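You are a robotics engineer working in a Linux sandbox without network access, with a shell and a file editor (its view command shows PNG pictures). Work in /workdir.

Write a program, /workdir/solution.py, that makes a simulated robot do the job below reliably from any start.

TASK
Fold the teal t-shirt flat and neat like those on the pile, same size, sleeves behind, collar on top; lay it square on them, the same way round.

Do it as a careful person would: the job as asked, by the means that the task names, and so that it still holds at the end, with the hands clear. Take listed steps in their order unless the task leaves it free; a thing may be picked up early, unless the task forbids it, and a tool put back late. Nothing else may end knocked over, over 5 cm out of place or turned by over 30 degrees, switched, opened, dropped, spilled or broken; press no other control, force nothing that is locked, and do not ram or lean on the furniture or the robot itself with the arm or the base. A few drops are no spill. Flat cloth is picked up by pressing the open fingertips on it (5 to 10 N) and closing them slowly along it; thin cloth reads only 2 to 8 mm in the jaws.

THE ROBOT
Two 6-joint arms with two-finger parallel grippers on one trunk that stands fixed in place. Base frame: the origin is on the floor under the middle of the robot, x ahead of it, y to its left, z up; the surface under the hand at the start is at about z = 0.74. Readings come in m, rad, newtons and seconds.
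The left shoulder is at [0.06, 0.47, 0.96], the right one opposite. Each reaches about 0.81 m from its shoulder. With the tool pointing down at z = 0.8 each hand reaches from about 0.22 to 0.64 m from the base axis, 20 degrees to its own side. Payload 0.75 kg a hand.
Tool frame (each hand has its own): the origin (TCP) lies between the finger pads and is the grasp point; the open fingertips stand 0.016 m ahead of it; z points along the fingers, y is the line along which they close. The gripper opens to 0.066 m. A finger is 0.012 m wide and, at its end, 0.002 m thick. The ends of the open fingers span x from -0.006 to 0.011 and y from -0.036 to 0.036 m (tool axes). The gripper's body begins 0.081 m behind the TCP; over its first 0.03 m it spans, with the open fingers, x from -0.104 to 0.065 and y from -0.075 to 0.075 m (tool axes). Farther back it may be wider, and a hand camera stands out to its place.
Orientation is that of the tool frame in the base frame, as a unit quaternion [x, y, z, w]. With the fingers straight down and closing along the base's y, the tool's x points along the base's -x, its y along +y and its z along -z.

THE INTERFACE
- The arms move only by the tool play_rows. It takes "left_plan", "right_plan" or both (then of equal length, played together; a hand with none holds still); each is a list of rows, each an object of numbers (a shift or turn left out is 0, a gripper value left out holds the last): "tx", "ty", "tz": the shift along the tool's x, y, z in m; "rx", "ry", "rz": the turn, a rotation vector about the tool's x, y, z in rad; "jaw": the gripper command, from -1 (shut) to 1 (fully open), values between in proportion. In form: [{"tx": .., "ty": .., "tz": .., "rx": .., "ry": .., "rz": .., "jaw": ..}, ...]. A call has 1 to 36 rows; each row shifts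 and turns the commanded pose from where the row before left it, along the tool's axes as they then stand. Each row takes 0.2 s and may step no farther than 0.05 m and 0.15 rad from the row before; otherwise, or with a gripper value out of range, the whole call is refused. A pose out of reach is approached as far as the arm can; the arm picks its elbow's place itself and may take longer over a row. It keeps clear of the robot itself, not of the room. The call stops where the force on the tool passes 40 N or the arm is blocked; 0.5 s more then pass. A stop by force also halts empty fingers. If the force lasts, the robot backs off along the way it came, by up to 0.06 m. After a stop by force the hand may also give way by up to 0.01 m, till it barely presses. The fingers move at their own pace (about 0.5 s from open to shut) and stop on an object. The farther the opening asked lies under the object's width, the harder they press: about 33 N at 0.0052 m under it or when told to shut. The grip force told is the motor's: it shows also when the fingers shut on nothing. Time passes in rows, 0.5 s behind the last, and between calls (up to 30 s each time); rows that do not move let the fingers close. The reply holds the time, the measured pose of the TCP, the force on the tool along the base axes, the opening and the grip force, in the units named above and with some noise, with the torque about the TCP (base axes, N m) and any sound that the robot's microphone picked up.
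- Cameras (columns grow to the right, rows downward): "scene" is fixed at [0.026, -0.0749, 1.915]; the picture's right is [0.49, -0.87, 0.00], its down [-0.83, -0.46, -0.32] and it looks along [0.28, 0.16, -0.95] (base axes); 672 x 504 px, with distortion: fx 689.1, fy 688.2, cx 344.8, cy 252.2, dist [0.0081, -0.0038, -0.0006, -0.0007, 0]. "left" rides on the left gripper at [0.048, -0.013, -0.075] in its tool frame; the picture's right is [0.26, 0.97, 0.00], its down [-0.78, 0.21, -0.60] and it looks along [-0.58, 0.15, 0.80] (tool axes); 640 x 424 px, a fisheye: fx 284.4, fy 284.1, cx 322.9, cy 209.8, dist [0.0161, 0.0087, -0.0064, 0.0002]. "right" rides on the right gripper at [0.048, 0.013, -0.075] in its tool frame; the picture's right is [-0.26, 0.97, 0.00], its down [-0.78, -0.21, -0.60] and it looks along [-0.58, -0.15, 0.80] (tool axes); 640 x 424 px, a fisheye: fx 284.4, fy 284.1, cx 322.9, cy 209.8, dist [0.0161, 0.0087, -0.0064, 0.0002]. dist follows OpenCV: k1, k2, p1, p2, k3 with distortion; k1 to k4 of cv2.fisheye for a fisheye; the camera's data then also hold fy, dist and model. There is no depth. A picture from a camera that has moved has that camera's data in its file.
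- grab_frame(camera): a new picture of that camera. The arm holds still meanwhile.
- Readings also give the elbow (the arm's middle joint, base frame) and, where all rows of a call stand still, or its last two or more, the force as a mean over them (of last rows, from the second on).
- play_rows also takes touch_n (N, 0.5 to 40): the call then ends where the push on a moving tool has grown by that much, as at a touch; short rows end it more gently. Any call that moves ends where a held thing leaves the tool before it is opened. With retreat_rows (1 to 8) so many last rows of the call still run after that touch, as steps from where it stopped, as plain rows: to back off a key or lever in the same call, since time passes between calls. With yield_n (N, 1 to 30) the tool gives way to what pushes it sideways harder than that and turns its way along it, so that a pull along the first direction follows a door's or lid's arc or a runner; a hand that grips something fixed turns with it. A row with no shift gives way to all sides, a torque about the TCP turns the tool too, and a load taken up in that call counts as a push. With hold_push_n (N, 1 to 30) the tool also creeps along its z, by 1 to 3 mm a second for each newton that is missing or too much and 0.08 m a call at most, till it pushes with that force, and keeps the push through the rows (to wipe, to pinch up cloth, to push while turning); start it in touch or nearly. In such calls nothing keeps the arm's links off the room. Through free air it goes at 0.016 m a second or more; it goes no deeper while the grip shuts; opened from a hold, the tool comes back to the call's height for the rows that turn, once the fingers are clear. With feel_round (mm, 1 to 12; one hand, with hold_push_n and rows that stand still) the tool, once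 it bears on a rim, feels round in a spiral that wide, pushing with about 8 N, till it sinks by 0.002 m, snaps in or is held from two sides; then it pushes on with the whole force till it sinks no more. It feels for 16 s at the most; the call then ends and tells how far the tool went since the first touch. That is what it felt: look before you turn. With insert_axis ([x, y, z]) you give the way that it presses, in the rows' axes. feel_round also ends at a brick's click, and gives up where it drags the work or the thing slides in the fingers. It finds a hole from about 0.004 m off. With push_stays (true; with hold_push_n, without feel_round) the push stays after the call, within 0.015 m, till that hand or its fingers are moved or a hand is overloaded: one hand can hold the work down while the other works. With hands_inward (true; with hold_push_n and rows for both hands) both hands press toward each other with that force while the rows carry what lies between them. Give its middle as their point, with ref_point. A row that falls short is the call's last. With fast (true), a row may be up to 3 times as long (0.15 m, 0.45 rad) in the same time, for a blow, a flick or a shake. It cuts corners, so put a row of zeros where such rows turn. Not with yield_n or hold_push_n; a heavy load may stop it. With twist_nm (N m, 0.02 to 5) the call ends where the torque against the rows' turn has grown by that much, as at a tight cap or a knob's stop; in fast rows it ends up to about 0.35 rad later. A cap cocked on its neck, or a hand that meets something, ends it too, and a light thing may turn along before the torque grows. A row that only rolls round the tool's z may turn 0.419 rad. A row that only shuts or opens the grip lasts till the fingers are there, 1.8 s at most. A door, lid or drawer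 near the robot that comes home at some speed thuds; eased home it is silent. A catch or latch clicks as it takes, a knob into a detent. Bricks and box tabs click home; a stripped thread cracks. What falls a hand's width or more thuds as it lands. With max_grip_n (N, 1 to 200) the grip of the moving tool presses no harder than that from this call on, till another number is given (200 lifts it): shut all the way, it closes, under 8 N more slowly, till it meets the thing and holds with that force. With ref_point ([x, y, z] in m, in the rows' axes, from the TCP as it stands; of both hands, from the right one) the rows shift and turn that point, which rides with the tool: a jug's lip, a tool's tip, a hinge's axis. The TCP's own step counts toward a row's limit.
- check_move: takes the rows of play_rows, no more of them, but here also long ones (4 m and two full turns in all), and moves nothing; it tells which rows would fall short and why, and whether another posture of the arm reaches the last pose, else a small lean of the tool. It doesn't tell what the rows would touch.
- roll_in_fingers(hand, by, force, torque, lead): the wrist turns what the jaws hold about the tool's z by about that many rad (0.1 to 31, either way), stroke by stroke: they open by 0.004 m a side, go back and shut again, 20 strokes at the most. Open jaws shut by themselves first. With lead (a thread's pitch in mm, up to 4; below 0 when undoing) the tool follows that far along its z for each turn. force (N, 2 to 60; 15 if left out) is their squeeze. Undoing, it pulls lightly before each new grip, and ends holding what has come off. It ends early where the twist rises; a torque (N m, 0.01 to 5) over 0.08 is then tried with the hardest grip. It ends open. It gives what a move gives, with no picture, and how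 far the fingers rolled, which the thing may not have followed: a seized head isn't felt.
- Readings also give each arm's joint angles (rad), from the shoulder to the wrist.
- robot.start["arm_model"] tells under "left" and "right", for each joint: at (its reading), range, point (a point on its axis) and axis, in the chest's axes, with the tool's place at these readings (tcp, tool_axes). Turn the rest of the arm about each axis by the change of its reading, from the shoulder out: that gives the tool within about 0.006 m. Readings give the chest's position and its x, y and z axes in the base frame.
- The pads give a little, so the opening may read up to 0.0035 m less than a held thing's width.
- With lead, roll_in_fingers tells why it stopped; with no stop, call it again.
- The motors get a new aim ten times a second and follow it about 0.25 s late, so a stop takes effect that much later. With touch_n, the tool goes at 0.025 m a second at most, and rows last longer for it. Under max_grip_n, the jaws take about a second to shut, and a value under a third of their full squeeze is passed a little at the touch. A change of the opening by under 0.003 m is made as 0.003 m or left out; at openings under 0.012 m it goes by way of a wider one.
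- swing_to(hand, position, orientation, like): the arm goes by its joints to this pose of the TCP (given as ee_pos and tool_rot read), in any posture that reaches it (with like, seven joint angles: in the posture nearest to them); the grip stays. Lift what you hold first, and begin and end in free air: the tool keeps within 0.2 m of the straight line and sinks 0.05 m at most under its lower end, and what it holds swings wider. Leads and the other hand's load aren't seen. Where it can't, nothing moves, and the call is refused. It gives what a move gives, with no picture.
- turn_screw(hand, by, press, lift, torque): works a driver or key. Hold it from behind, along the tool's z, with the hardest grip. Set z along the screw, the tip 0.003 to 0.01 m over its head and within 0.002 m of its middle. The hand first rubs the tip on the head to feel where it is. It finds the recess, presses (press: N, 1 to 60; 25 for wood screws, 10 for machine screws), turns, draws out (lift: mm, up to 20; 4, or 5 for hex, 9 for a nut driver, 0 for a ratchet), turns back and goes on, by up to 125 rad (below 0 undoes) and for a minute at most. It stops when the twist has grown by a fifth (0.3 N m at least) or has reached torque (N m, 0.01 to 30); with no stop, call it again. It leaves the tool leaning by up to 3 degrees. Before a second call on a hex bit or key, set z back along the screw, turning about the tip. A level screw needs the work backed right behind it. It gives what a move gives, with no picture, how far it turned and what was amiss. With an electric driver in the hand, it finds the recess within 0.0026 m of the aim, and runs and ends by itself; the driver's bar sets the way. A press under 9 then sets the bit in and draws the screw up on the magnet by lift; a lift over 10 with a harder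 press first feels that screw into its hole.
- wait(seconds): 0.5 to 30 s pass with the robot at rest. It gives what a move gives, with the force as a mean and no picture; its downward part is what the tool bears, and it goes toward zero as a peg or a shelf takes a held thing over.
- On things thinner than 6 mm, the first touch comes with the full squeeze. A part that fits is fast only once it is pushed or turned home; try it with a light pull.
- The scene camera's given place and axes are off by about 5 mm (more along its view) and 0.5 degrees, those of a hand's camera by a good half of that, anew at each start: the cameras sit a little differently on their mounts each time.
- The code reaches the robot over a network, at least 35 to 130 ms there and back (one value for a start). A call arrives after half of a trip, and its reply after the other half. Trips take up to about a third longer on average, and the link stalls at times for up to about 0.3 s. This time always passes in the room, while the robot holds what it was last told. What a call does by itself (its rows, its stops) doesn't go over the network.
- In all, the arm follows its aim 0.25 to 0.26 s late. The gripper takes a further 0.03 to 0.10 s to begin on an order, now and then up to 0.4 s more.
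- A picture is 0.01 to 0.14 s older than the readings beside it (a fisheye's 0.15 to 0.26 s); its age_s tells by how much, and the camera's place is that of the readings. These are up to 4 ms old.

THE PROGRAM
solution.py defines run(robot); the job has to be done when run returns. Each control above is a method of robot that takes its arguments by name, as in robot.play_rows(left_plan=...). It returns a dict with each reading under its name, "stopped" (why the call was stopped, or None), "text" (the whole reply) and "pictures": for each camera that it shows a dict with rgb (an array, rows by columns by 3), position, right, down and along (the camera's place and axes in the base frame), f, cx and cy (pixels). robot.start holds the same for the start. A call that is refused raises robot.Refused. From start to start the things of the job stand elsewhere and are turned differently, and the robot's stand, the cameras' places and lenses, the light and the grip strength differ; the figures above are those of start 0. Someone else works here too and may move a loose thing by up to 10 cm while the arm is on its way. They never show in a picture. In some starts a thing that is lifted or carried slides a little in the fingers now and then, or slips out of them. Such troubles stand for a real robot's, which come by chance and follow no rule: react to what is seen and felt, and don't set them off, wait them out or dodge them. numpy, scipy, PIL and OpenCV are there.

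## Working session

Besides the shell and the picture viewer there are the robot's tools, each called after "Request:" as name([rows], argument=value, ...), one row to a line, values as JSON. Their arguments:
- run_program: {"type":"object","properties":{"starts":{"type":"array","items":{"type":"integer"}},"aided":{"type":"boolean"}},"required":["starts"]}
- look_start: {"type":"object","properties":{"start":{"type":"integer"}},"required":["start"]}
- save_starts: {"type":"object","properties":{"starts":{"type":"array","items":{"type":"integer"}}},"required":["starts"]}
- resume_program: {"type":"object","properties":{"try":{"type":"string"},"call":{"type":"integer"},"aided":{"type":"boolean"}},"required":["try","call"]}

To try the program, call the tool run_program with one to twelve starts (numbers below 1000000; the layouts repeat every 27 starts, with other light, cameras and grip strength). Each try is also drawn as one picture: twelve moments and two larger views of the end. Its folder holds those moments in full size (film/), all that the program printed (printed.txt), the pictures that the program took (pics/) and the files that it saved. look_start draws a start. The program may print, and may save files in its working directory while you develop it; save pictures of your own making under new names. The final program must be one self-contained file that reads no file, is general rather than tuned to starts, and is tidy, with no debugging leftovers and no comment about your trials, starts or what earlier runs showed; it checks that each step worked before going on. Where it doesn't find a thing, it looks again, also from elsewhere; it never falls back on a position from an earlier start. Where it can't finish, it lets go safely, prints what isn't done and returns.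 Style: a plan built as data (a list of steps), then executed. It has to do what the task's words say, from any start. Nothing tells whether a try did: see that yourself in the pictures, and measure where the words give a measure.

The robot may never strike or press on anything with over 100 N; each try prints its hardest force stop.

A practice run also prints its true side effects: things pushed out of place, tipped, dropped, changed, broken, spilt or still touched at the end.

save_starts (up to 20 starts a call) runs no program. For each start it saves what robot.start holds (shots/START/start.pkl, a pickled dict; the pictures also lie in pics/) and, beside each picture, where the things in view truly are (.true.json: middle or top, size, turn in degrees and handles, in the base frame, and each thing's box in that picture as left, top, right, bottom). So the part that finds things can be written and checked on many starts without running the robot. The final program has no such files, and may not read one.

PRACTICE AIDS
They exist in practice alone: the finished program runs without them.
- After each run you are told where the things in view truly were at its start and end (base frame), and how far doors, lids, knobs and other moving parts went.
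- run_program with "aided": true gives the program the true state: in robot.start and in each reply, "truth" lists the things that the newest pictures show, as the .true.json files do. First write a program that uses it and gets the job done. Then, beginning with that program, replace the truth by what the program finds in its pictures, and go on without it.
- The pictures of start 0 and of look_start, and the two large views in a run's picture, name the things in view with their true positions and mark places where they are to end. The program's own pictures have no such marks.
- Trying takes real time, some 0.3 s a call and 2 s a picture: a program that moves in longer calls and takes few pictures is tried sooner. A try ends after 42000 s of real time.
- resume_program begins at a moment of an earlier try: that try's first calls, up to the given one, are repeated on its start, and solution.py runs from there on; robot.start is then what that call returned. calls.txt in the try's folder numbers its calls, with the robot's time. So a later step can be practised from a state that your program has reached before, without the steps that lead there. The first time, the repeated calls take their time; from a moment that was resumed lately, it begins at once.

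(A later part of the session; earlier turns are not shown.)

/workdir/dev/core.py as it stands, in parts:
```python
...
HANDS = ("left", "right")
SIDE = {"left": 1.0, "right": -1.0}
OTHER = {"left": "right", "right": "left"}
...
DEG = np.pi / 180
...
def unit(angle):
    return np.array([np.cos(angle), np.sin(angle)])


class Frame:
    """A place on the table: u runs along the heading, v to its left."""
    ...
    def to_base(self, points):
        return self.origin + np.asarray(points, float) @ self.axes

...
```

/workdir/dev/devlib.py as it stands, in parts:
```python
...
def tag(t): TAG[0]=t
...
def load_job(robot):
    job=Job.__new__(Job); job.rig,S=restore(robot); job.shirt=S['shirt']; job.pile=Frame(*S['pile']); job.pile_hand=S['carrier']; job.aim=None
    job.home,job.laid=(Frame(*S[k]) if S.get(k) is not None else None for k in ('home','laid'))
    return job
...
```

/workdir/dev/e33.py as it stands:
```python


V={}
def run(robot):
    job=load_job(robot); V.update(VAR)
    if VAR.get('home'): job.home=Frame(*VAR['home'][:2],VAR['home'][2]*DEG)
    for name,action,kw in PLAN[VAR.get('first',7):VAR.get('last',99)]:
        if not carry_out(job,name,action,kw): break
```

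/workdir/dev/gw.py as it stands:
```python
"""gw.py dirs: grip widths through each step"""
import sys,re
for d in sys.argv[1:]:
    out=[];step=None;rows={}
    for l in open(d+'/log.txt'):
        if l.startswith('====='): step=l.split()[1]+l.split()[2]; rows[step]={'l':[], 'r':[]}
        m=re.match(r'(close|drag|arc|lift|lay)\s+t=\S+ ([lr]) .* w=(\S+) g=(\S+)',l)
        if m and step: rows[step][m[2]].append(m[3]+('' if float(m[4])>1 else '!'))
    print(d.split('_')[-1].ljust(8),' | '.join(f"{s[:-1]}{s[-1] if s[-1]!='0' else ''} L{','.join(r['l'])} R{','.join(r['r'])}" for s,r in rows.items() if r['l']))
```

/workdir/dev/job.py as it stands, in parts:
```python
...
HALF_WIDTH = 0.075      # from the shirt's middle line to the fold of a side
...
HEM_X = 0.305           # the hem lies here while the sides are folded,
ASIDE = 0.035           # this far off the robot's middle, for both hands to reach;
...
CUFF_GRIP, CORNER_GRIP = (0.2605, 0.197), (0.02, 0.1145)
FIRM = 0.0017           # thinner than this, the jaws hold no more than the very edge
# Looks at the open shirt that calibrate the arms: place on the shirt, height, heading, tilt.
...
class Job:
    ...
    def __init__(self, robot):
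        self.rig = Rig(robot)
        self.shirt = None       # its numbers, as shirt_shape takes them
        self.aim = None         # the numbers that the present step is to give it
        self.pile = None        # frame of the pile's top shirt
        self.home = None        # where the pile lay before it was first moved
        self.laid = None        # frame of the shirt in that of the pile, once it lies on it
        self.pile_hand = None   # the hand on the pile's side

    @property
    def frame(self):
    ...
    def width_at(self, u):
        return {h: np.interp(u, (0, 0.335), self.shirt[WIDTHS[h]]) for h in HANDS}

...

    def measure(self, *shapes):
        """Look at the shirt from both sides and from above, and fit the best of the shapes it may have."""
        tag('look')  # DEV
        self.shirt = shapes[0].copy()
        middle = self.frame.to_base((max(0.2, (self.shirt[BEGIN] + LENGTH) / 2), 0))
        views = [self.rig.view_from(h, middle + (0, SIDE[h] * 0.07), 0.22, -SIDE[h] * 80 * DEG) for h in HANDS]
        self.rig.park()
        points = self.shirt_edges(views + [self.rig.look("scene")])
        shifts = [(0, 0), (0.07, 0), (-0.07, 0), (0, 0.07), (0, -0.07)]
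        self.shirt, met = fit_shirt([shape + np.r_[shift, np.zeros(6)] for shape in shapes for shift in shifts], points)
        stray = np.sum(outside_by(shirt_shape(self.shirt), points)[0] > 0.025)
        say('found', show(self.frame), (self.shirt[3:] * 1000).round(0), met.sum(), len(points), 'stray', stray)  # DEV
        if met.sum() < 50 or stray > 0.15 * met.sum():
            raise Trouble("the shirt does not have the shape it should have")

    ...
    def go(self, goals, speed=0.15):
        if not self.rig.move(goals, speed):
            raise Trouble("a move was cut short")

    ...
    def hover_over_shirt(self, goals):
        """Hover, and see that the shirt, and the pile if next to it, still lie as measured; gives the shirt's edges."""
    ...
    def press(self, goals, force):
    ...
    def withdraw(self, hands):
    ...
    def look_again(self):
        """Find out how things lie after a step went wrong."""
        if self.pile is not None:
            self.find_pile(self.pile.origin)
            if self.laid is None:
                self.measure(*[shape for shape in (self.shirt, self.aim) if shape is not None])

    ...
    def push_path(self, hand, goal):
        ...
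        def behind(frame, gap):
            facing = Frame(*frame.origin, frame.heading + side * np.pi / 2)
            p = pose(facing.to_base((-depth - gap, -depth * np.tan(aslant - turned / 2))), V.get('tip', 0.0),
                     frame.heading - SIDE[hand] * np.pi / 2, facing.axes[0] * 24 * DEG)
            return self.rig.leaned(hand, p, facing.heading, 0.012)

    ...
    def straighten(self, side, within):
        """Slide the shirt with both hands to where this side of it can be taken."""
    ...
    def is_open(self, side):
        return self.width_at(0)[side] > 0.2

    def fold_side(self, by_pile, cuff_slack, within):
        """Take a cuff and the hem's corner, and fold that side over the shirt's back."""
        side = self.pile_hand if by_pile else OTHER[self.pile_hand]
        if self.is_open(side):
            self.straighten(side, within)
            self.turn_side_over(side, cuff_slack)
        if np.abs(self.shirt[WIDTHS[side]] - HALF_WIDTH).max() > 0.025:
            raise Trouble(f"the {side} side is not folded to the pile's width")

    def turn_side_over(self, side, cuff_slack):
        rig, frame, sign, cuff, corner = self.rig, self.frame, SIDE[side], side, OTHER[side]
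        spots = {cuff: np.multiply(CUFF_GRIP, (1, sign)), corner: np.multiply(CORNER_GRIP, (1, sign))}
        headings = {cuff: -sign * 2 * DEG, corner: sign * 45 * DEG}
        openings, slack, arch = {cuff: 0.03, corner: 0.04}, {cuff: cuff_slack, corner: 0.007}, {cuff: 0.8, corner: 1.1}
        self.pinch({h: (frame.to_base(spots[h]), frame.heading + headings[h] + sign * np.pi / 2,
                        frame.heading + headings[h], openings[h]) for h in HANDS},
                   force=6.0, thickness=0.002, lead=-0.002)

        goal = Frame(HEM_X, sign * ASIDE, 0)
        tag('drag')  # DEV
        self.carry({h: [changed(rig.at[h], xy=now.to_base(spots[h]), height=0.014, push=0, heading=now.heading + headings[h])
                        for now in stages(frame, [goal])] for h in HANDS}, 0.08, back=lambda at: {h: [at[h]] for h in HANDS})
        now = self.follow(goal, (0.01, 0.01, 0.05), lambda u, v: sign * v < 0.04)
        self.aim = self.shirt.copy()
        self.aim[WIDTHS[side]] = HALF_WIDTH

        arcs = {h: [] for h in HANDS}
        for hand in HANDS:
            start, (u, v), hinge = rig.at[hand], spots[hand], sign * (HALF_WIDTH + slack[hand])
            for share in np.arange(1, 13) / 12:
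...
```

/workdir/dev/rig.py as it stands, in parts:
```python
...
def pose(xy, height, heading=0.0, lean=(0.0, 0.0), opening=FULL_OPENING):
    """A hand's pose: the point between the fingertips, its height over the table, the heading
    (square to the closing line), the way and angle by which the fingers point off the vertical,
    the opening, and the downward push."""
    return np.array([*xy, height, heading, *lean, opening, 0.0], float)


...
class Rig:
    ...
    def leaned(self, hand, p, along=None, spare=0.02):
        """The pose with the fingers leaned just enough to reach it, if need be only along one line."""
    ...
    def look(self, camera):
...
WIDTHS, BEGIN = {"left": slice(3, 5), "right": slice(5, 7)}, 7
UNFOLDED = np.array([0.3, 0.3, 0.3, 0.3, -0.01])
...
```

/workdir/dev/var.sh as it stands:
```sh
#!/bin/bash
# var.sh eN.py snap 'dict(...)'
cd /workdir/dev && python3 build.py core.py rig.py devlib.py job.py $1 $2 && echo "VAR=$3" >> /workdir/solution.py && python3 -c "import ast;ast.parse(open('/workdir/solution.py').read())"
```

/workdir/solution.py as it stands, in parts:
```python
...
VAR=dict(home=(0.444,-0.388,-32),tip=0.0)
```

View /workdir/pics/m.png

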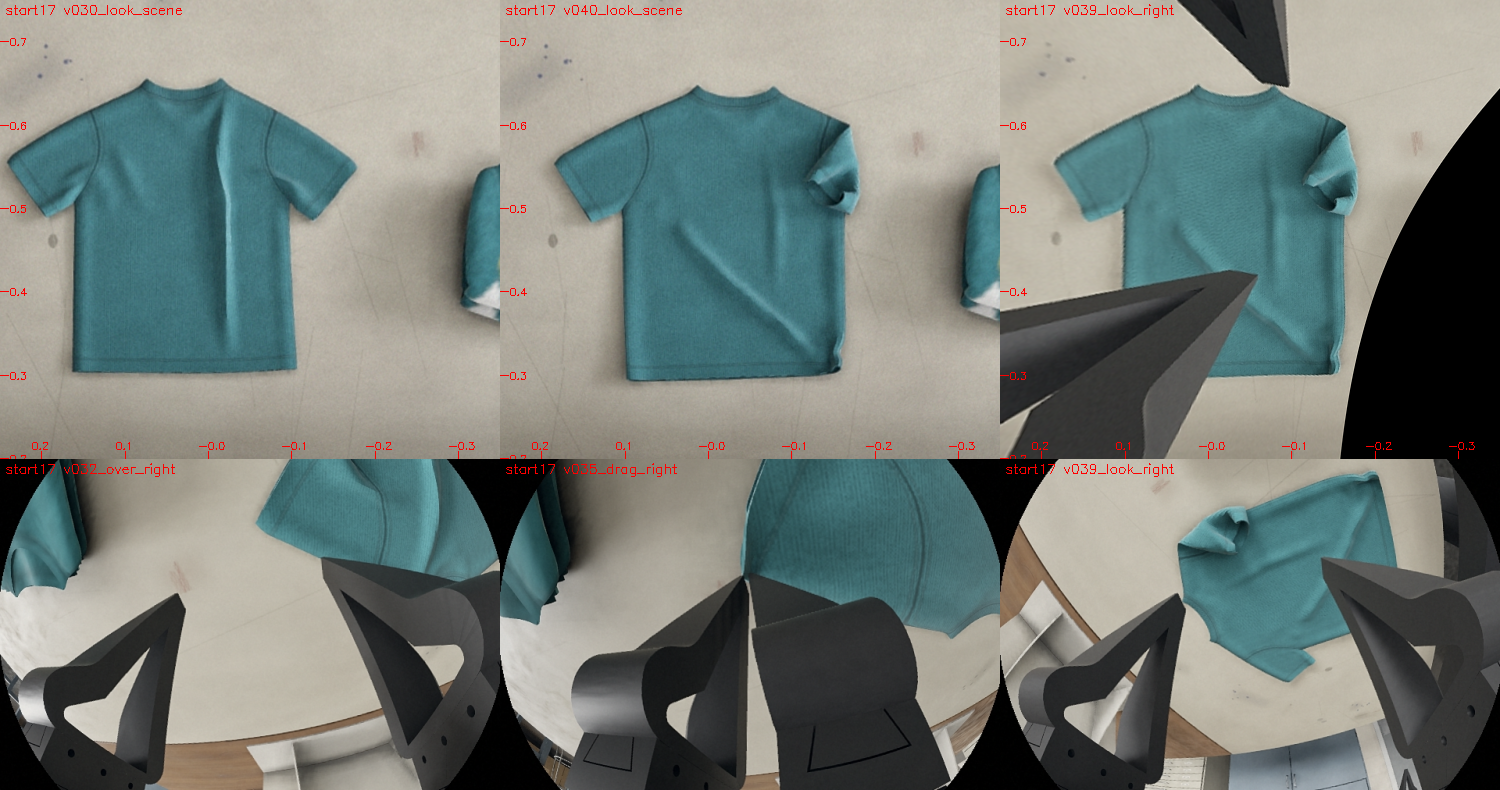

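```bash
cd /workdir/runs && grep -H -B2 "left the tool" */log.txt | cut -c1-190; echo; ls -d */ | sed 's/_start.*//' | sort | uniq -c | tr '\n' ' '; echo; python3 ../dev/gw.py 049_*
```

```text
029_start21/log.txt-lift     t=347/1770 l xy=[0.406 0.14 ] h=71.2 a=[ 77.  -4. -15.] d=[ -82.5  190.9 -146. ] F=[-1.6, 2.6, -0.3] w=2.8 g=32
029_start21/log.txt-lift     t=347/1770 r xy=[0.389 0.054] h=70.7 a=[-104.    4.   15.] d=[-104.4  192.8 -146.5] F=[2.5, 3.5, 0.2] w=0.0 g=25
029_start21/log.txt:     | stopped in row 7 (right hand): the held thing left the tool; the commanded pose is now the measured one
--
038_start1/log.txt-arc      t=137/401 l xy=[ 0.318 -0.14 ] h=43.0 a=[-24.  19. -24.] d=[ -0.7 -30.8 -10.1] F=[1.9, -3.3, -0.5] w=0.0 g=26
038_start1/log.txt-arc      t=137/401 r xy=[ 0.564 -0.185] h=81.3 a=[2. 0. 2.] d=[ -0.  -88.2 -15. ] F=[0.4, 0.1, 0.2] w=2.1 g=32
038_start1/log.txt:     | stopped in row 5 (left hand): the held thing left the tool; the commanded pose is now the measured one
--
038_start3/log.txt-drag     t=187/465 l xy=[ 0.319 -0.147] h=16.4 a=[-45.  19. -18.] d=[-1.9  6.8  2.4] F=[-0.4, 3.5, 1.0] w=0.0 g=26
038_start3/log.txt-drag     t=187/465 r xy=[ 0.564 -0.221] h=11.4 a=[ 2. -0.  3.] d=[-1.6 10.6 -2.6] F=[2.0, 0.1, 0.5] w=2.0 g=33
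038_start3/log.txt:     | stopped in row 5 (left hand): the held thing left the tool; the commanded pose is now the measured one
--
040_start22/log.txt-drag     t=138/346 l xy=[ 0.32  -0.107] h=9.2 a=[-44.  13. -10.] d=[-1.3 47.  -4.8] F=[-3.2, 8.4, -0.4] w=0.2 g=0
040_start22/log.txt-drag     t=138/346 r xy=[ 0.565 -0.188] h=11.4 a=[ 3. -1.  3.] d=[-0.8 44.3 -2.6] F=[-2.8, -1.0, 0.0] w=2.9 g=6
040_start22/log.txt:     | stopped in row 5 (left hand): the held thing left the tool; the commanded pose is now the measured one
--
047_start0/log.txt-lift     t=390/73 l xy=[0.526 0.068] h=70.2 a=[ 86.  -1. -16.] d=[ 3.7 -1.1 -9.8] F=[5.4, -3.0, 0.3] w=6.0 g=33
047_start0/log.txt-lift     t=390/73 r xy=[ 0.515 -0.045] h=74.3 a=[-94.   1.  16.] d=[-0.3 -1.4 -5.7] F=[-5.0, -4.6, 0.4] w=0.0 g=26
047_start0/log.txt:     | stopped in row 5 (right hand): the held thing left the tool; the commanded pose is now the measured one
--
049_start17/log.txt-arc      t=172/444 l xy=[ 0.318 -0.112] h=49.5 a=[ -7.  15. -28.] d=[  0.7 -28.3  33.5] F=[-0.4, 0.4, 0.8] w=2.0 g=6
049_start17/log.txt-arc      t=172/444 r xy=[ 0.556 -0.106] h=95.4 a=[2. 7. 6.] d=[ -0.7 -92.1  79.4] F=[-3.6, -3.5, -1.1] w=0.4 g=0
049_start17/log.txt:     | stopped in row 11 (right hand): the held thing left the tool; the commanded pose is now the measured one

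      1 003       1 004       1 006       4 007       4 008       4 009       4 010       2 011       4 012       1 013       1 014      12 015       8 016       1 017      12 018       1 019       1 020       1 021       1 022       1 023       1 024       1 025       1 026       1 027       1 028      12 029       1 030       1 031       1 032       1 033       1 034       1 035       1 036       1 037      12 038       1 039      12 040      12 041       1 042       1 043       1 044       1 045       1 046       1 047       1 048      12 049       1 050       1 051       1 052       1 053       1 054       1 055 
start10  foldthe L4.3,4.3,4.1 R4.3,4.1,3.6 | layit L3.8,3.4,3.4,3.4,3.4,3.4 R6.2,2.9,2.9,2.9,2.9,2.9
start11  foldthe L4.6,4.0,4.0 R0.4,3.5,3.3,3.3 | layit L4.0,3.1,3.1,3.1,3.1,3.1 R3.3,3.1,3.1,3.1,2.9,2.9
start13  foldthe L4.9,4.3,4.3 R4.5,4.0,3.9 | layit L7.5,4.9,4.9,4.9,4.9,4.9 R6.2,4.8,4.8,4.8,4.8,4.9
start15  foldthe L5.7,5.4,5.1 R4.5,2.7,2.7 | layit L5.1,4.8,4.8,4.8,4.8,4.8 R2.1,2.1,2.1,2.1,2.1,2.1
start16  foldthe L5.0,5.0,4.7 R4.5,4.0,4.0 | layit L3.5,3.0,3.0,3.0,3.0,3.0 R6.3,4.5,4.5,4.5,4.5,4.5
start17  
start19  foldthe L2.7,2.5,2.5 R4.2,3.9,3.9 | layit L4.8,4.3,4.3,4.3,4.3,4.3 R6.6,4.2,4.2,4.2,4.2,4.2
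start2   foldthe L5.0,2.5,2.5 R4.8,2.8,2.8 | layit L2.2,2.2,2.2,2.2,2.2,2.2 R3.6,3.4,3.4,3.4,3.4,3.4
start20  foldthe L4.9,2.9,2.8 R3.7,3.4,3.4 | layit L6.5,4.3,4.3,4.3,4.3,4.3 R4.2,1.9,1.9,1.9,1.9,1.9
start5   foldthe L4.6,4.6,4.3 R5.0,3.0,2.6 | layit L4.0,3.6,3.6,3.6,3.6,3.6 R6.9,4.3,4.3,4.3,4.3,4.3
start6   foldthe L4.4,2.9,2.6 R4.4,4.2,4.2 | layit L6.6,5.9,5.9,5.9,5.9,5.9 R4.6,4.0,4.0,4.0,4.0,4.0
start8   foldthe L4.6,4.0,4.0 R5.0,4.6,4.6 | layit L4.3,3.6,3.6,3.6,3.6,3.6 R2.0,2.0,2.0,2.0,2.0,2.0
```

```bash
cd /workdir/runs && for d in 029_* 038_* 040_* 041_* 049_*; do echo -n "$d: "; grep '^close' $d/log.txt | sed -E 's/.* ([lr]) xy.*w=([0-9.]+) g=([0-9]+)/\1\2\/\3/' | tr '\n' ' '; echo; done
```

```text
029_start0: l2.8/7 r2.8/6 l2.8/7 r2.4/33 l4.0/11 r4.0/6 l7.0/11 r3.6/8 
029_start1: l1.6/33 r2.9/7 l3.0/5 r3.4/5 l3.5/4 r4.2/13 l7.4/13 r3.8/10 
029_start12: l2.3/22 r4.0/2 l2.3/22 r3.2/7 l4.9/5 r4.7/3 l6.1/7 r3.6/22 
029_start14: l2.6/4 r3.0/5 l2.8/7 r2.8/13 l5.0/4 r3.8/7 l6.0/18 r6.0/10 
029_start18: l1.9/33 r3.0/6 l1.9/32 r2.2/33 l4.1/12 r2.6/33 l3.7/34 r4.1/33 
029_start21: l1.6/32 r2.2/26 l2.6/10 r2.8/8 l3.6/14 r4.0/23 l3.8/12 r0.0/25 l2.4/7 r0.0/25 l30.4/0 r29.8/0 l3.2/32 r3.6/3 l3.4/10 r2.4/8 
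029_start22: l2.7/4 r3.4/5 l3.4/4 r3.1/8 l1.8/24 r4.7/6 l4.1/8 r5.2/24 
029_start26: l2.1/5 r2.7/7 l3.2/3 r3.2/6 l2.9/33 r2.9/33 l4.7/33 r0.0/1 l4.7/33 r0.0/1 l29.6/0 r29.8/0 l7.2/13 r0.0/26 l7.0/13 r0.0/26 l30.0/0 r29.6/0 l6.1/26 r0.0/25 l6.1/26 r0.0/26 l30.0/0 r30.0/0 
029_start3: l2.0/33 r2.7/8 l2.0/8 r0.0/25 l2.0/7 r0.0/26 l30.0/0 r30.0/0 l2.2/8 r1.5/33 l3.0/4 r1.8/33 l6.5/11 r5.5/23 
029_start4: l2.9/4 r2.7/8 l2.6/11 r2.3/33 l0.0/26 r3.8/5 l0.0/26 r3.8/4 l29.7/0 r29.7/0 l0.0/26 r0.6/33 l0.0/26 r0.6/33 l30.5/0 r29.5/0 l0.1/0 r1.5/32 l0.0/0 r1.5/33 l29.7/0 r30.4/0 
029_start7: l1.7/21 r3.1/5 l3.4/3 r3.1/6 l4.8/5 r5.1/6 l8.2/9 r3.4/21 
029_start9: l2.8/6 r3.0/3 l2.8/6 r2.4/33 l3.6/33 r5.2/6 l4.8/8 r3.6/12 
038_start0: l1.6/22 r2.4/12 l2.6/12 r2.0/22 l2.8/4 r1.6/2 l6.0/7 r3.4/33 
038_start1: l2.1/3 r3.5/4 l0.0/25 r2.2/33 l0.0/26 r2.2/32 l30.1/0 r30.2/0 
038_start12: l2.1/4 r2.9/4 l3.0/5 r3.2/5 l4.7/5 r4.2/4 l3.6/22 r6.8/9 
038_start14: l1.6/18 r2.6/8 l2.4/14 r2.4/33 l4.8/6 r4.0/5 l2.8/33 r3.2/33 
038_start18: l1.9/17 r2.6/11 l2.6/8 r2.2/23 l4.4/8 r5.2/4 l3.3/32 r3.3/33 
038_start21: l1.8/15 r2.0/26 l2.6/12 r2.8/17 l5.2/6 r4.6/7 l3.4/32 r3.6/32 
038_start22: l1.8/13 r2.9/7 l3.1/6 r3.2/10 l4.3/4 r4.7/6 
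038_start26: l2.1/3 r2.9/7 l2.7/6 r3.2/6 l4.4/5 r4.9/5 l3.4/33 r1.7/33 
038_start3: l1.5/33 r2.0/33 l1.5/33 r0.0/24 l1.5/33 r0.0/24 l30.5/0 r30.0/0 
038_start4: l1.8/16 r2.3/20 l2.2/32 r3.5/5 l4.6/5 r4.7/4 l3.0/11 r3.3/33 
038_start7: l2.0/4 r3.4/4 l3.4/4 r3.1/5 l3.7/21 r2.0/5 l3.4/21 r5.4/13 
038_start9: l1.6/33 r2.4/8 l2.4/14 r2.6/13 l4.4/10 r1.8/34 
040_start0: l1.8/33 r2.6/8 l2.4/14 r2.4/20 l4.8/5 r5.0/4 l3.2/33 r4.0/6 
040_start1: l2.7/6 r3.0/5 l2.9/6 r3.0/7 l5.8/6 r4.8/4 l3.4/8 r2.9/33 
040_start12: l3.0/4 r3.0/3 l3.0/4 r3.4/5 l4.4/5 r5.1/6 l4.7/6 r6.7/7 
040_start14: l1.8/33 r2.8/8 l2.8/7 r2.8/16 l5.6/7 r4.4/6 l3.6/10 r2.4/7 
040_start18: l1.9/32 r2.6/7 l2.2/33 r2.2/33 l4.4/5 r3.7/4 l3.0/33 r3.7/33 
040_start21: l1.8/17 r2.0/25 l2.2/30 r2.8/17 l4.2/7 r4.0/5 l3.2/32 r3.8/11 
040_start22: l1.6/4 r2.9/7 l0.0/19 r0.0/18 l0.0/19 r0.0/18 l30.1/0 r30.1/0 
040_start26: l2.1/33 r2.9/5 l2.9/8 r3.0/10 l5.1/6 r5.5/5 l6.5/14 r3.4/11 
040_start3: l2.7/6 r2.7/6 l2.5/12 r3.5/8 l4.5/6 r4.3/5 l3.2/33 r2.0/15 
040_start4: l2.3/3 r2.3/27 l2.3/22 r3.4/4 l4.5/33 r4.8/6 l4.4/9 r4.1/33 
040_start7: l2.4/3 r3.4/3 l3.4/3 r3.4/6 l4.4/2 r5.4/3 l6.1/8 r4.8/5 
040_start9: l2.4/33 r2.0/33 l2.6/8 r3.4/5 l5.6/7 r4.2/6 l4.4/34 r3.0/33 
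041_start0: l2.6/10 r2.6/8 l2.8/8 r3.0/13 l5.0/4 r5.0/5 l3.2/33 r5.2/6 
041_start1: l1.8/33 r2.9/7 l2.7/7 r3.7/6 l5.8/5 r4.5/5 l4.6/6 r3.5/34 
041_start12: l3.2/3 r3.2/4 l2.9/6 r3.2/3 l4.6/5 r4.7/3 l4.0/22 r2.9/22 
041_start14: l2.8/5 r2.8/7 l2.6/10 r3.4/5 l4.8/6 r4.4/7 l3.0/6 r3.6/13 
041_start18: l2.2/7 r3.0/6 l2.6/10 r3.0/12 l4.4/8 r5.2/5 l4.1/8 r3.7/9 
041_start21: l2.2/8 r2.0/26 l2.2/26 r3.2/11 l5.0/5 r4.0/6 l5.0/32 r3.6/32 
041_start22: l2.7/6 r3.2/4 l3.4/4 r2.5/25 l5.8/4 r4.3/6 l4.1/8 r3.2/24 
041_start26: l1.7/33 r2.7/7 l2.7/5 r2.7/9 l4.9/4 r4.2/6 l2.9/8 r4.2/10 
041_start3: l2.7/7 r2.7/8 l2.7/7 r3.5/8 l4.0/33 r4.5/5 l5.0/8 r4.0/32 
041_start4: l2.2/32 r3.1/4 l2.7/10 r2.9/15 l2.9/33 r1.7/33 l4.2/33 r3.5/13 
041_start7: l2.4/3 r2.4/21 l3.4/3 r3.1/12 l4.4/5 r4.4/4 l2.0/21 r4.8/5 
041_start9: l2.8/10 r2.8/6 l2.4/7 r3.4/10 l4.8/7 r5.2/5 l3.6/33 r4.0/10 
049_start10: l1.9/8 r3.1/4 l3.1/2 r3.4/4 l4.3/23 r4.3/5 l3.8/23 r6.2/8 
049_start11: l1.8/14 r2.2/25 l3.1/5 r2.6/10 l4.6/6 r0.4/33 r3.5/5 l4.0/11 r3.3/33 
049_start13: l1.8/22 r2.9/4 l2.7/5 r3.6/5 l4.9/5 r4.5/5 l7.5/10 r6.2/10 
049_start15: l3.0/5 r2.7/6 l3.0/4 r3.3/3 l5.7/5 r4.5/3 l5.1/22 r2.1/22 
049_start16: l2.0/10 r2.7/8 l2.5/9 r3.0/8 l5.0/10 r4.5/6 l3.5/33 r6.3/17 
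049_start17: l2.3/6 r2.3/6 
049_start19: l2.5/6 r2.9/7 l3.0/4 r3.3/10 l2.7/33 r4.2/6 l4.8/33 r6.6/16 
049_start2: l2.5/14 r2.2/24 l2.2/25 r2.8/21 l5.0/4 r4.8/5 l2.2/33 r3.6/10 
049_start20: l2.9/4 r3.4/4 l2.8/6 r2.9/4 l4.9/5 r3.7/4 l6.5/8 r4.2/6 
049_start5: l2.0/7 r3.0/6 l2.6/5 r3.6/6 l4.6/5 r5.0/4 l4.0/34 r6.9/14 
049_start6: l2.6/8 r3.1/4 l2.9/5 r2.9/5 l4.4/4 r4.4/5 l6.6/10 r4.6/9 
049_start8: l1.7/33 r2.0/33 l2.0/33 r3.0/8 l4.6/7 r5.0/9 l4.3/33 r2.0/33 
```

```bash
cd /workdir/dev && cp job.py job_v11.py && python3 - <<'E'
s=open('job.py').read()
s=s.replace("""        self.pile_hand = None   # the hand on the pile's side
""","""        self.pile_hand = None   # the hand on the pile's side
        self.lifted = set()     # the sides of the shirt that have been lifted
""")
s=s.replace("""    def measure(self, *shapes):""","""    def measure(self, *shapes, tidy=True):""")
s=s.replace("""        if met.sum() < 50 or stray > 0.15 * met.sum():""","""        if met.sum() < 50 or tidy and stray > 0.15 * met.sum():""")
s=s.replace("""self.measure(*[shape for shape in (self.shirt, self.aim) if shape is not None])""","""self.measure(*[shape for shape in (self.shirt, self.aim) if shape is not None], tidy=False)""")
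s=s.replace("""        return self.width_at(0)[side] > 0.2

""","""        return self.width_at(0)[side] > 0.2

    def is_folded(self, side):
        return np.abs(self.shirt[WIDTHS[side]] - HALF_WIDTH).max() < 0.025

    def brush_out(self, side):
        \"\"\"Hold the shirt with one hand, and with the other brush a side that has dropped out flat again.\"\"\"
        rig, frame, holder = self.rig, self.frame, OTHER[side]

        def over(hand, u, v):
            heading = frame.heading - SIDE[hand] * 60 * DEG
            p = pose(frame.to_base((u, SIDE[side] * v)), V.get('brush', 0.003), heading, unit(heading) * 31 * DEG, 0.05)
            return rig.leaned(hand, p, heading)

        for stroke in STROKES:
            path = [over(side, u, v) for u, v in stroke]
            hold = over(holder, stroke[0][0], -0.062)
            self.hover_over_shirt({side: path[0], holder: hold})
            self.press({holder: hold}, 6.0)
            tag('brush')  # DEV
            self.go({side: path[0]}, 0.05)
            self.go({side: path[1:]}, 0.06)
            self.withdraw(HANDS)
            rig.look('scene'); rig.look(side)  # DEV
        self.aim = self.shirt.copy()
        self.aim[WIDTHS[side]] = UNFOLDED[:2]
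        self.measure(self.aim)

""")
s=s.replace("""        if self.is_open(side):
            self.straighten(side, within)
            self.turn_side_over(side, cuff_slack)
        if np.abs(self.shirt[WIDTHS[side]] - HALF_WIDTH).max() > 0.025:
""","""        if side in self.lifted and not self.is_folded(side):
            self.brush_out(side)
        if self.is_open(side):
            self.straighten(side, within)
            self.turn_side_over(side, cuff_slack)
        if not self.is_folded(side):
""")
s=s.replace("""        goal = Frame(HEM_X, sign * ASIDE, 0)
        tag('drag')  # DEV
""","""        goal = Frame(HEM_X, sign * ASIDE, 0)
        self.lifted.add(side)
        tag('drag')  # DEV
""")
s=s.replace("""FIRM = 0.0017 ""","""STROKES = ([(0.275, 0.035), (0.262, 0.125), (0.215, 0.215)], [(0.04, 0.035), (0.03, 0.16)])   # over sleeve and corner
FIRM = 0.0017 """)
s=s.replace("V.get('tip', 0.0)","0.0")
open('job.py','w').write(s)
s=open('devlib.py').read()
s=s.replace("job.aim=None\n    job.home","job.aim=None; job.lifted=set()\n    job.home")
open('devlib.py','w').write(s)
s=open('e33.py').read()
s=s.replace("    if VAR.get('home')","    job.lifted=set(VAR.get('lifted',()))\n    if VAR.get('home')")
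open('e33.py','w').write(s)
E
./var.sh e33.py ../runs/049_start17/snap_let_go.pkl "dict(lifted=['right'],first=2,last=3)"
```

```text
(no output)
```

Request:
resume_program(try="049_start17", call=166, aided=true)

```text
start 17: the program ran to its end; ended at 380 s after 94 calls; force stops 0; side effects: none; picture: runs/056_start17/film.png
truly, at the start (base frame, m): teal t-shirt middle [0.403, 0.013, 0.742], its own corners (two of the hem, then the upper outer ends) [[0.243, -0.148, 0.742], [0.202, 0.118, 0.745], [0.457, 0.234, 0.743], [0.522, -0.18, 0.743]], the middle of its top edge [0.561, 0.038, 0.742], 100% lying open; folded teal t-shirt middle [0.451, -0.363, 0.77], turned -101.0 degrees; folded teal t-shirt middle [0.446, -0.378, 0.75], turned -103.0 degrees
truly, at the end (base frame, m): teal t-shirt middle [0.475, -0.02, 0.745], its own corners (two of the hem, then the upper outer ends) [[0.323, -0.074, 0.767], [0.292, 0.079, 0.749], [0.559, 0.163, 0.743], [0.555, 0.005, 0.754]], the middle of its top edge [0.635, -0.045, 0.742], 76% lying open; folded teal t-shirt middle [0.453, -0.375, 0.77], turned -101.0 degrees; folded teal t-shirt middle [0.448, -0.39, 0.75], turned -104.0 degrees
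```

```bash
cd /workdir/runs && cut -c1-180 056_start17/log.txt | grep -v '^look'; ls 056_start17 | grep pkl | tr '\n' ' '; python3 ../dev/vm.py 3 crop=0.2,0.75,-0.35,0.25 $(ls 056_start17/v*_up_scene.pkl) $(ls 056_start17/v*_look_scene.pkl) $(ls 056_start17/v*_look_right.pkl | sed 's/$/:o/')
```

```text
===== fold the side by the pile 0
over     t=249/368 r xy=[ 0.548 -0.106] h=74.5 a=[60. 15. 26.] d=[ 0.8 -1.9 -1.4] F=[-5.8, -2.8, 1.6] w=65.9 g=0
over     t=249/368 l xy=[0.545 0.068] h=73.5 a=[-60.  16. -26.] d=[-0.6 -0.6 -2.3] F=[-5.9, 3.5, 0.9] w=65.9 g=0
hover 166 156 220 [-2.7  0.8]
over     t=253/372 l xy=[0.557 0.049] h=32.6 a=[-60.  15. -26.] d=[-1.9  2.5  0.4] F=[-6.6, 4.4, 2.0] w=49.5 g=0
down     t=254/373 l xy=[0.569 0.035] h=10.5 a=[-60.  16. -27.] d=[2.9 0.  0.6] F=[-7.0, 5.5, 1.7] w=49.5 g=0
down     t=256/378 l xy=[0.57  0.031] h=1.0 a=[-59.  16. -27.] d=[ 1.6 -0.  -2. ] F=[2.4, -1.0, 5.0] w=49.5 g=0
down     t=257/381 l xy=[0.571 0.03 ] h=0.9 a=[-59.  16. -27.] d=[ 2.6 -0.8 -0.1] F=[-7.2, 6.4, 9.0] w=49.5 g=0
brush    t=260/395 r xy=[ 0.568 -0.067] h=3.4 a=[60. 15. 27.] d=[-1.2 -1.1  0.4] F=[-7.0, -4.6, 1.8] w=49.1 g=0
brush    t=264/420 r xy=[ 0.508 -0.245] h=1.5 a=[61. 15. 27.] d=[-1.7  1.4 -1.5] F=[6.3, 1.4, -3.8] w=49.1 g=0
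up       t=265/425 l xy=[0.558 0.05 ] h=109.8 a=[-60.  16. -27.] d=[ 0.5  0.5 -1.1] F=[7.5, -5.2, -1.9] w=49.5 g=0
up       t=265/425 r xy=[ 0.497 -0.263] h=112.6 a=[60. 15. 27.] d=[-2.4  2.3 -0.4] F=[3.3, 1.8, -3.3] w=49.1 g=0
over     t=269/429 r xy=[ 0.311 -0.105] h=76.6 a=[60. 15. 27.] d=[-1.1  0.3  0.7] F=[-0.3, -1.7, 2.6] w=65.9 g=0
over     t=269/429 l xy=[0.311 0.067] h=71.4 a=[-60.  16. -26.] d=[ 0.1 -0.3 -4.5] F=[3.4, -4.2, -2.1] w=65.5 g=0
hover 239 163 327 [ 2.3 -0.4]
over     t=273/432 l xy=[0.325 0.043] h=34.8 a=[-60.  16. -27.] d=[ 1.1 -1.9  2.7] F=[-3.7, 3.5, 2.2] w=50.3 g=0
down     t=274/433 l xy=[0.332 0.034] h=9.2 a=[-59.  16. -26.] d=[ 1.3  0.7 -0.7] F=[-1.3, 2.8, 3.1] w=50.3 g=0
down     t=276/439 l xy=[0.335 0.031] h=0.2 a=[-59.  16. -26.] d=[ 1.4  1.5 -2.8] F=[-3.5, 5.8, 7.9] w=50.3 g=0
down     t=277/443 l xy=[0.336 0.029] h=1.5 a=[-59.  16. -27.] d=[ 2.7 -0.7  1.3] F=[-2.5, 4.4, 11.9] w=50.3 g=0
brush    t=280/456 r xy=[ 0.336 -0.065] h=4.9 a=[61. 16. 28.] d=[2.1 2.4 1.9] F=[-2.1, -2.8, 3.0] w=49.1 g=0
brush    t=283/474 r xy=[ 0.327 -0.19 ] h=1.4 a=[61. 16. 27.] d=[ 2.   2.  -1.6] F=[2.4, 3.2, -5.0] w=49.1 g=0
up       t=284/480 l xy=[0.323 0.05 ] h=107.0 a=[-59.  16. -26.] d=[ 0.7  1.6 -3.2] F=[2.4, -4.3, -3.0] w=50.3 g=0
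up       t=284/480 r xy=[ 0.315 -0.211] h=112.8 a=[60. 15. 28.] d=[ 1.   0.7 -0.2] F=[0.7, 2.5, -3.1] w=49.1 g=0
found (0.289,-0.031,0.4) [300. 300. 300. 300. -10.] 512 615 stray 0
over     t=302/493 l xy=[0.486 0.068] h=86.7 a=[-34.   2.  -2.] d=[ 1.2  0.6 -1.2] F=[-6.1, 6.4, -0.4] w=64.4 g=0
over     t=302/493 r xy=[ 0.49  -0.125] h=89.5 a=[35. -0.  0.] d=[ 0.3 -0.4  1.5] F=[-7.0, -6.3, -0.7] w=65.9 g=0
hover 294 289 294 [-1.7  0.2]
over     t=305/497 l xy=[0.487 0.068] h=37.4 a=[-34.   2.  -2.] d=[-0.3  2.   0.5] F=[-0.8, 1.3, 2.0] w=64.4 g=0
over     t=305/497 r xy=[ 0.49  -0.125] h=36.7 a=[35. -0.  0.] d=[ 0.6 -0.3 -0.3] F=[1.8, 1.5, 1.8] w=65.9 g=0
down     t=307/499 l xy=[0.488 0.067] h=10.6 a=[-34.   2.  -1.] d=[ 0.3  1.7 -0.4] F=[-7.0, 6.3, 0.8] w=64.4 g=0
down     t=307/499 r xy=[ 0.489 -0.126] h=9.7 a=[35. -0. -0.] d=[-0.4 -1.1 -1.3] F=[-0.7, -0.2, 2.2] w=65.9 g=0
down     t=309/508 l xy=[0.489 0.065] h=1.4 a=[-35.   3.  -2.] d=[ 1.  -0.4 -1.6] F=[-7.1, 6.3, 6.0] w=64.4 g=0
down     t=309/508 r xy=[ 0.49  -0.126] h=1.1 a=[35.  0. -0.] d=[ 0.1 -1.5 -1.9] F=[1.1, 0.4, 10.9] w=65.9 g=0
down     t=310/514 l xy=[0.489 0.065] h=1.4 a=[-35.   3.  -2.] d=[ 1.  -0.4  0. ] F=[-2.7, 3.5, 7.2] w=64.4 g=0
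down     t=310/514 r xy=[ 0.49  -0.126] h=1.4 a=[35. -0. -0.] d=[ 0.1 -1.5  0.2] F=[-5.2, -6.1, 12.7] w=65.9 g=0
shove    t=312/531 l xy=[0.5   0.125] h=1.1 a=[-36.  -0.  -0.] d=[-4.9 -5.4 -0.2] F=[7.5, -7.9, 2.5] w=64.4 g=1
shove    t=312/531 r xy=[ 0.507 -0.066] h=0.4 a=[35.  6.  4.] d=[ 2.1 -6.1 -0.7] F=[-6.2, -6.6, 10.2] w=65.9 g=0
shove    t=313/543 l xy=[0.507 0.132] h=1.7 a=[-35.  -0.  -0.] d=[1.6 1.6 0.4] F=[9.4, -7.0, -2.2] w=64.4 g=0
shove    t=313/543 r xy=[ 0.507 -0.063] h=1.4 a=[35.  6.  4.] d=[ 2.4 -2.8  0.3] F=[8.6, 8.0, -2.2] w=65.9 g=0
up       t=315/548 l xy=[0.505 0.128] h=111.3 a=[-35.  -0.  -0.] d=[ 0.4 -2.  -0.1] F=[0.4, -0.3, -2.8] w=64.4 g=0
up       t=315/548 r xy=[ 0.501 -0.065] h=107.7 a=[35.  6.  4.] d=[ 0.6 -1.9 -3.5] F=[0.5, -0.5, -3.2] w=65.9 g=0
found (0.303,0.025,1.5) [300. 300. 300. 300. -10.] 436 585 stray 0
over     t=334/563 l xy=[ 0.289 -0.091] h=81.2 a=[-44.  13.  -8.] d=[-3.9  0.4 -2.7] F=[-2.6, 8.1, -0.1] w=64.4 g=0
over     t=334/563 r xy=[ 0.569 -0.184] h=85.7 a=[ 3. -0.  3.] d=[-0.7 -0.1 -1.2] F=[-10.6, -5.5, 0.1] w=65.9 g=0
hover 178 127 208 [7.9 2.5]
over     t=338/566 l xy=[ 0.313 -0.096] h=36.1 a=[-44.  13.  -8.] d=[2.  1.6 1.3] F=[-3.8, 8.1, 1.2] w=39.8 g=0
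over     t=338/566 r xy=[ 0.568 -0.176] h=39.2 a=[3. 2. 3.] d=[ 0.2 -0.6  3.3] F=[1.9, 1.6, 1.8] w=29.6 g=0
down     t=339/569 l xy=[ 0.318 -0.101] h=8.7 a=[-44.  13.  -8.] d=[ 0.8  0.1 -1. ] F=[-4.3, 8.2, 2.6] w=39.8 g=0
down     t=339/569 r xy=[ 0.569 -0.174] h=8.7 a=[4. 2. 3.] d=[ 0.5 -0.1 -1.3] F=[-5.3, -2.3, 2.6] w=29.6 g=0
down     t=341/579 l xy=[ 0.32  -0.104] h=1.0 a=[-44.  13.  -9.] d=[ 0.6 -1.5 -1. ] F=[-1.3, 3.7, 9.6] w=39.8 g=0
down     t=341/579 r xy=[ 0.571 -0.173] h=0.8 a=[4. 2. 3.] d=[ 2.3  1.1 -1.2] F=[-2.4, -2.1, 11.3] w=29.3 g=0
down     t=342/583 l xy=[ 0.32  -0.104] h=1.1 a=[-44.  13.  -9.] d=[ 1.  -1.4  0.1] F=[-3.0, 5.8, 10.8] w=39.8 g=0
down     t=342/583 r xy=[ 0.571 -0.173] h=0.8 a=[4. 2. 3.] d=[2.3 1.1 0. ] F=[-3.3, -3.3, 13.5] w=29.6 g=0
close    t=344/596 l xy=[ 0.326 -0.094] h=1.9 a=[-44.  13.  -9.] d=[-5.4 -4.5  1.9] F=[2.7, -10.5, 4.3] w=1.6 g=33
close    t=344/596 r xy=[ 0.571 -0.165] h=0.7 a=[3. 2. 4.] d=[ 3.4 -3.9  0.6] F=[-9.4, -7.3, 14.5] w=2.0 g=33
again    t=345/604 l xy=[ 0.332 -0.087] h=5.2 a=[-44.  12.  -8.] d=[ 0.3  2.3 -4.8] F=[2.7, -6.6, -3.3] w=1.6 g=33
again    t=346/613 l xy=[ 0.319 -0.103] h=10.0 a=[-44.  13.  -9.] d=[ 0.6 -0.6  0. ] F=[-3.3, 10.2, 2.5] w=46.4 g=0
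again    t=347/620 l xy=[ 0.313 -0.099] h=32.1 a=[-43.  13.  -8.] d=[ 1.8 -0.9 -2.7] F=[4.4, -10.5, -3.6] w=46.4 g=0
down     t=348/628 l xy=[ 0.315 -0.1  ] h=11.7 a=[-44.  13.  -8.] d=[-2.   1.1  2. ] F=[-3.7, 9.4, 2.8] w=46.4 g=0
down     t=350/642 l xy=[ 0.318 -0.102] h=1.7 a=[-44.  13.  -8.] d=[-1.4  0.3 -0.3] F=[0.1, -1.6, 12.3] w=46.0 g=0
down     t=351/648 l xy=[ 0.318 -0.102] h=1.8 a=[-44.  13.  -8.] d=[-0.9  0.   0.1] F=[0.5, -1.9, 11.7] w=46.0 g=0
close    t=353/662 l xy=[ 0.326 -0.089] h=1.3 a=[-45.  13.  -8.] d=[-7.1 -1.7  0.8] F=[3.1, -10.7, 2.9] w=2.7 g=9
drag     t=356/678 l xy=[ 0.325 -0.147] h=15.5 a=[-45.  18. -20.] d=[-0.5  2.3  1.5] F=[-0.2, -0.4, 1.2] w=2.7 g=9
drag     t=356/678 r xy=[ 0.565 -0.23 ] h=7.9 a=[2. 1. 3.] d=[-0.3  1.8 -6.1] F=[9.5, 4.8, -3.0] w=2.0 g=33
follow (0.298,-0.045,2.0) (0.305,-0.035,0.0) 150 161
arc      t=363/726 l xy=[ 0.318 -0.095] h=16.3 a=[ 24.  13. -33.] d=[-0.9 -1.2  0.3] F=[0.3, -1.2, 2.2] w=2.7 g=9
arc      t=363/726 r xy=[ 0.558 -0.023] h=16.1 a=[ 2. 18. 15.] d=[ 0.2 -2.7  0.1] F=[1.6, 2.2, 1.2] w=2.0 g=33
open     t=364/737 r xy=[0.558 0.006] h=20.4 a=[ 2. 21. 19.] d=[ 1.4 -3.5  0.4] F=[-8.8, -8.6, 2.3] w=21.8 g=0
open     t=364/737 l xy=[ 0.317 -0.082] h=14.9 a=[ 25.  13. -32.] d=[-1.9 -0.  -5.1] F=[3.6, -6.3, -4.0] w=21.8 g=0
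up       t=366/744 r xy=[ 0.543 -0.007] h=128.6 a=[ 2. 21. 19.] d=[ 1.  -3.1 -1.4] F=[8.9, 8.9, -1.6] w=21.8 g=0
up       t=366/744 l xy=[ 0.31 -0.06] h=129.5 a=[ 25.  13. -33.] d=[ 0.4 -0.7 -0.5] F=[2.8, -6.0, -2.3] w=21.8 g=0
PROBE open (24,-30,27) (-1,123,9) (268,198,3) (259,40,14) (337,-12,2) top 28
found (0.292,-0.052,1.1) [300. 300.  64.  69. -10.] 488 508 stray 0
SNAP fold_sideTrue 379.4
snap_fold_sideTrue.pkl v001_over_right.pkl v002_over_left.pkl v003_up_scene.pkl v004_up_right.pkl v005_over_right.pkl v006_over_left.pkl v007_up_scene.pkl v008_up_right.pkl v009_look_left.pkl v010_look_right.pkl v011_look_scene.pkl v012_over_left.pkl v013_over_right.pkl v014_look_left.pkl v015_look_right.pkl v016_look_scene.pkl v017_over_left.pkl v018_over_right.pkl v019_drag_scene.pkl v020_drag_left.pkl v021_drag_right.pkl v022_look_left.pkl v023_look_right.pkl v024_look_scene.pkl 
```

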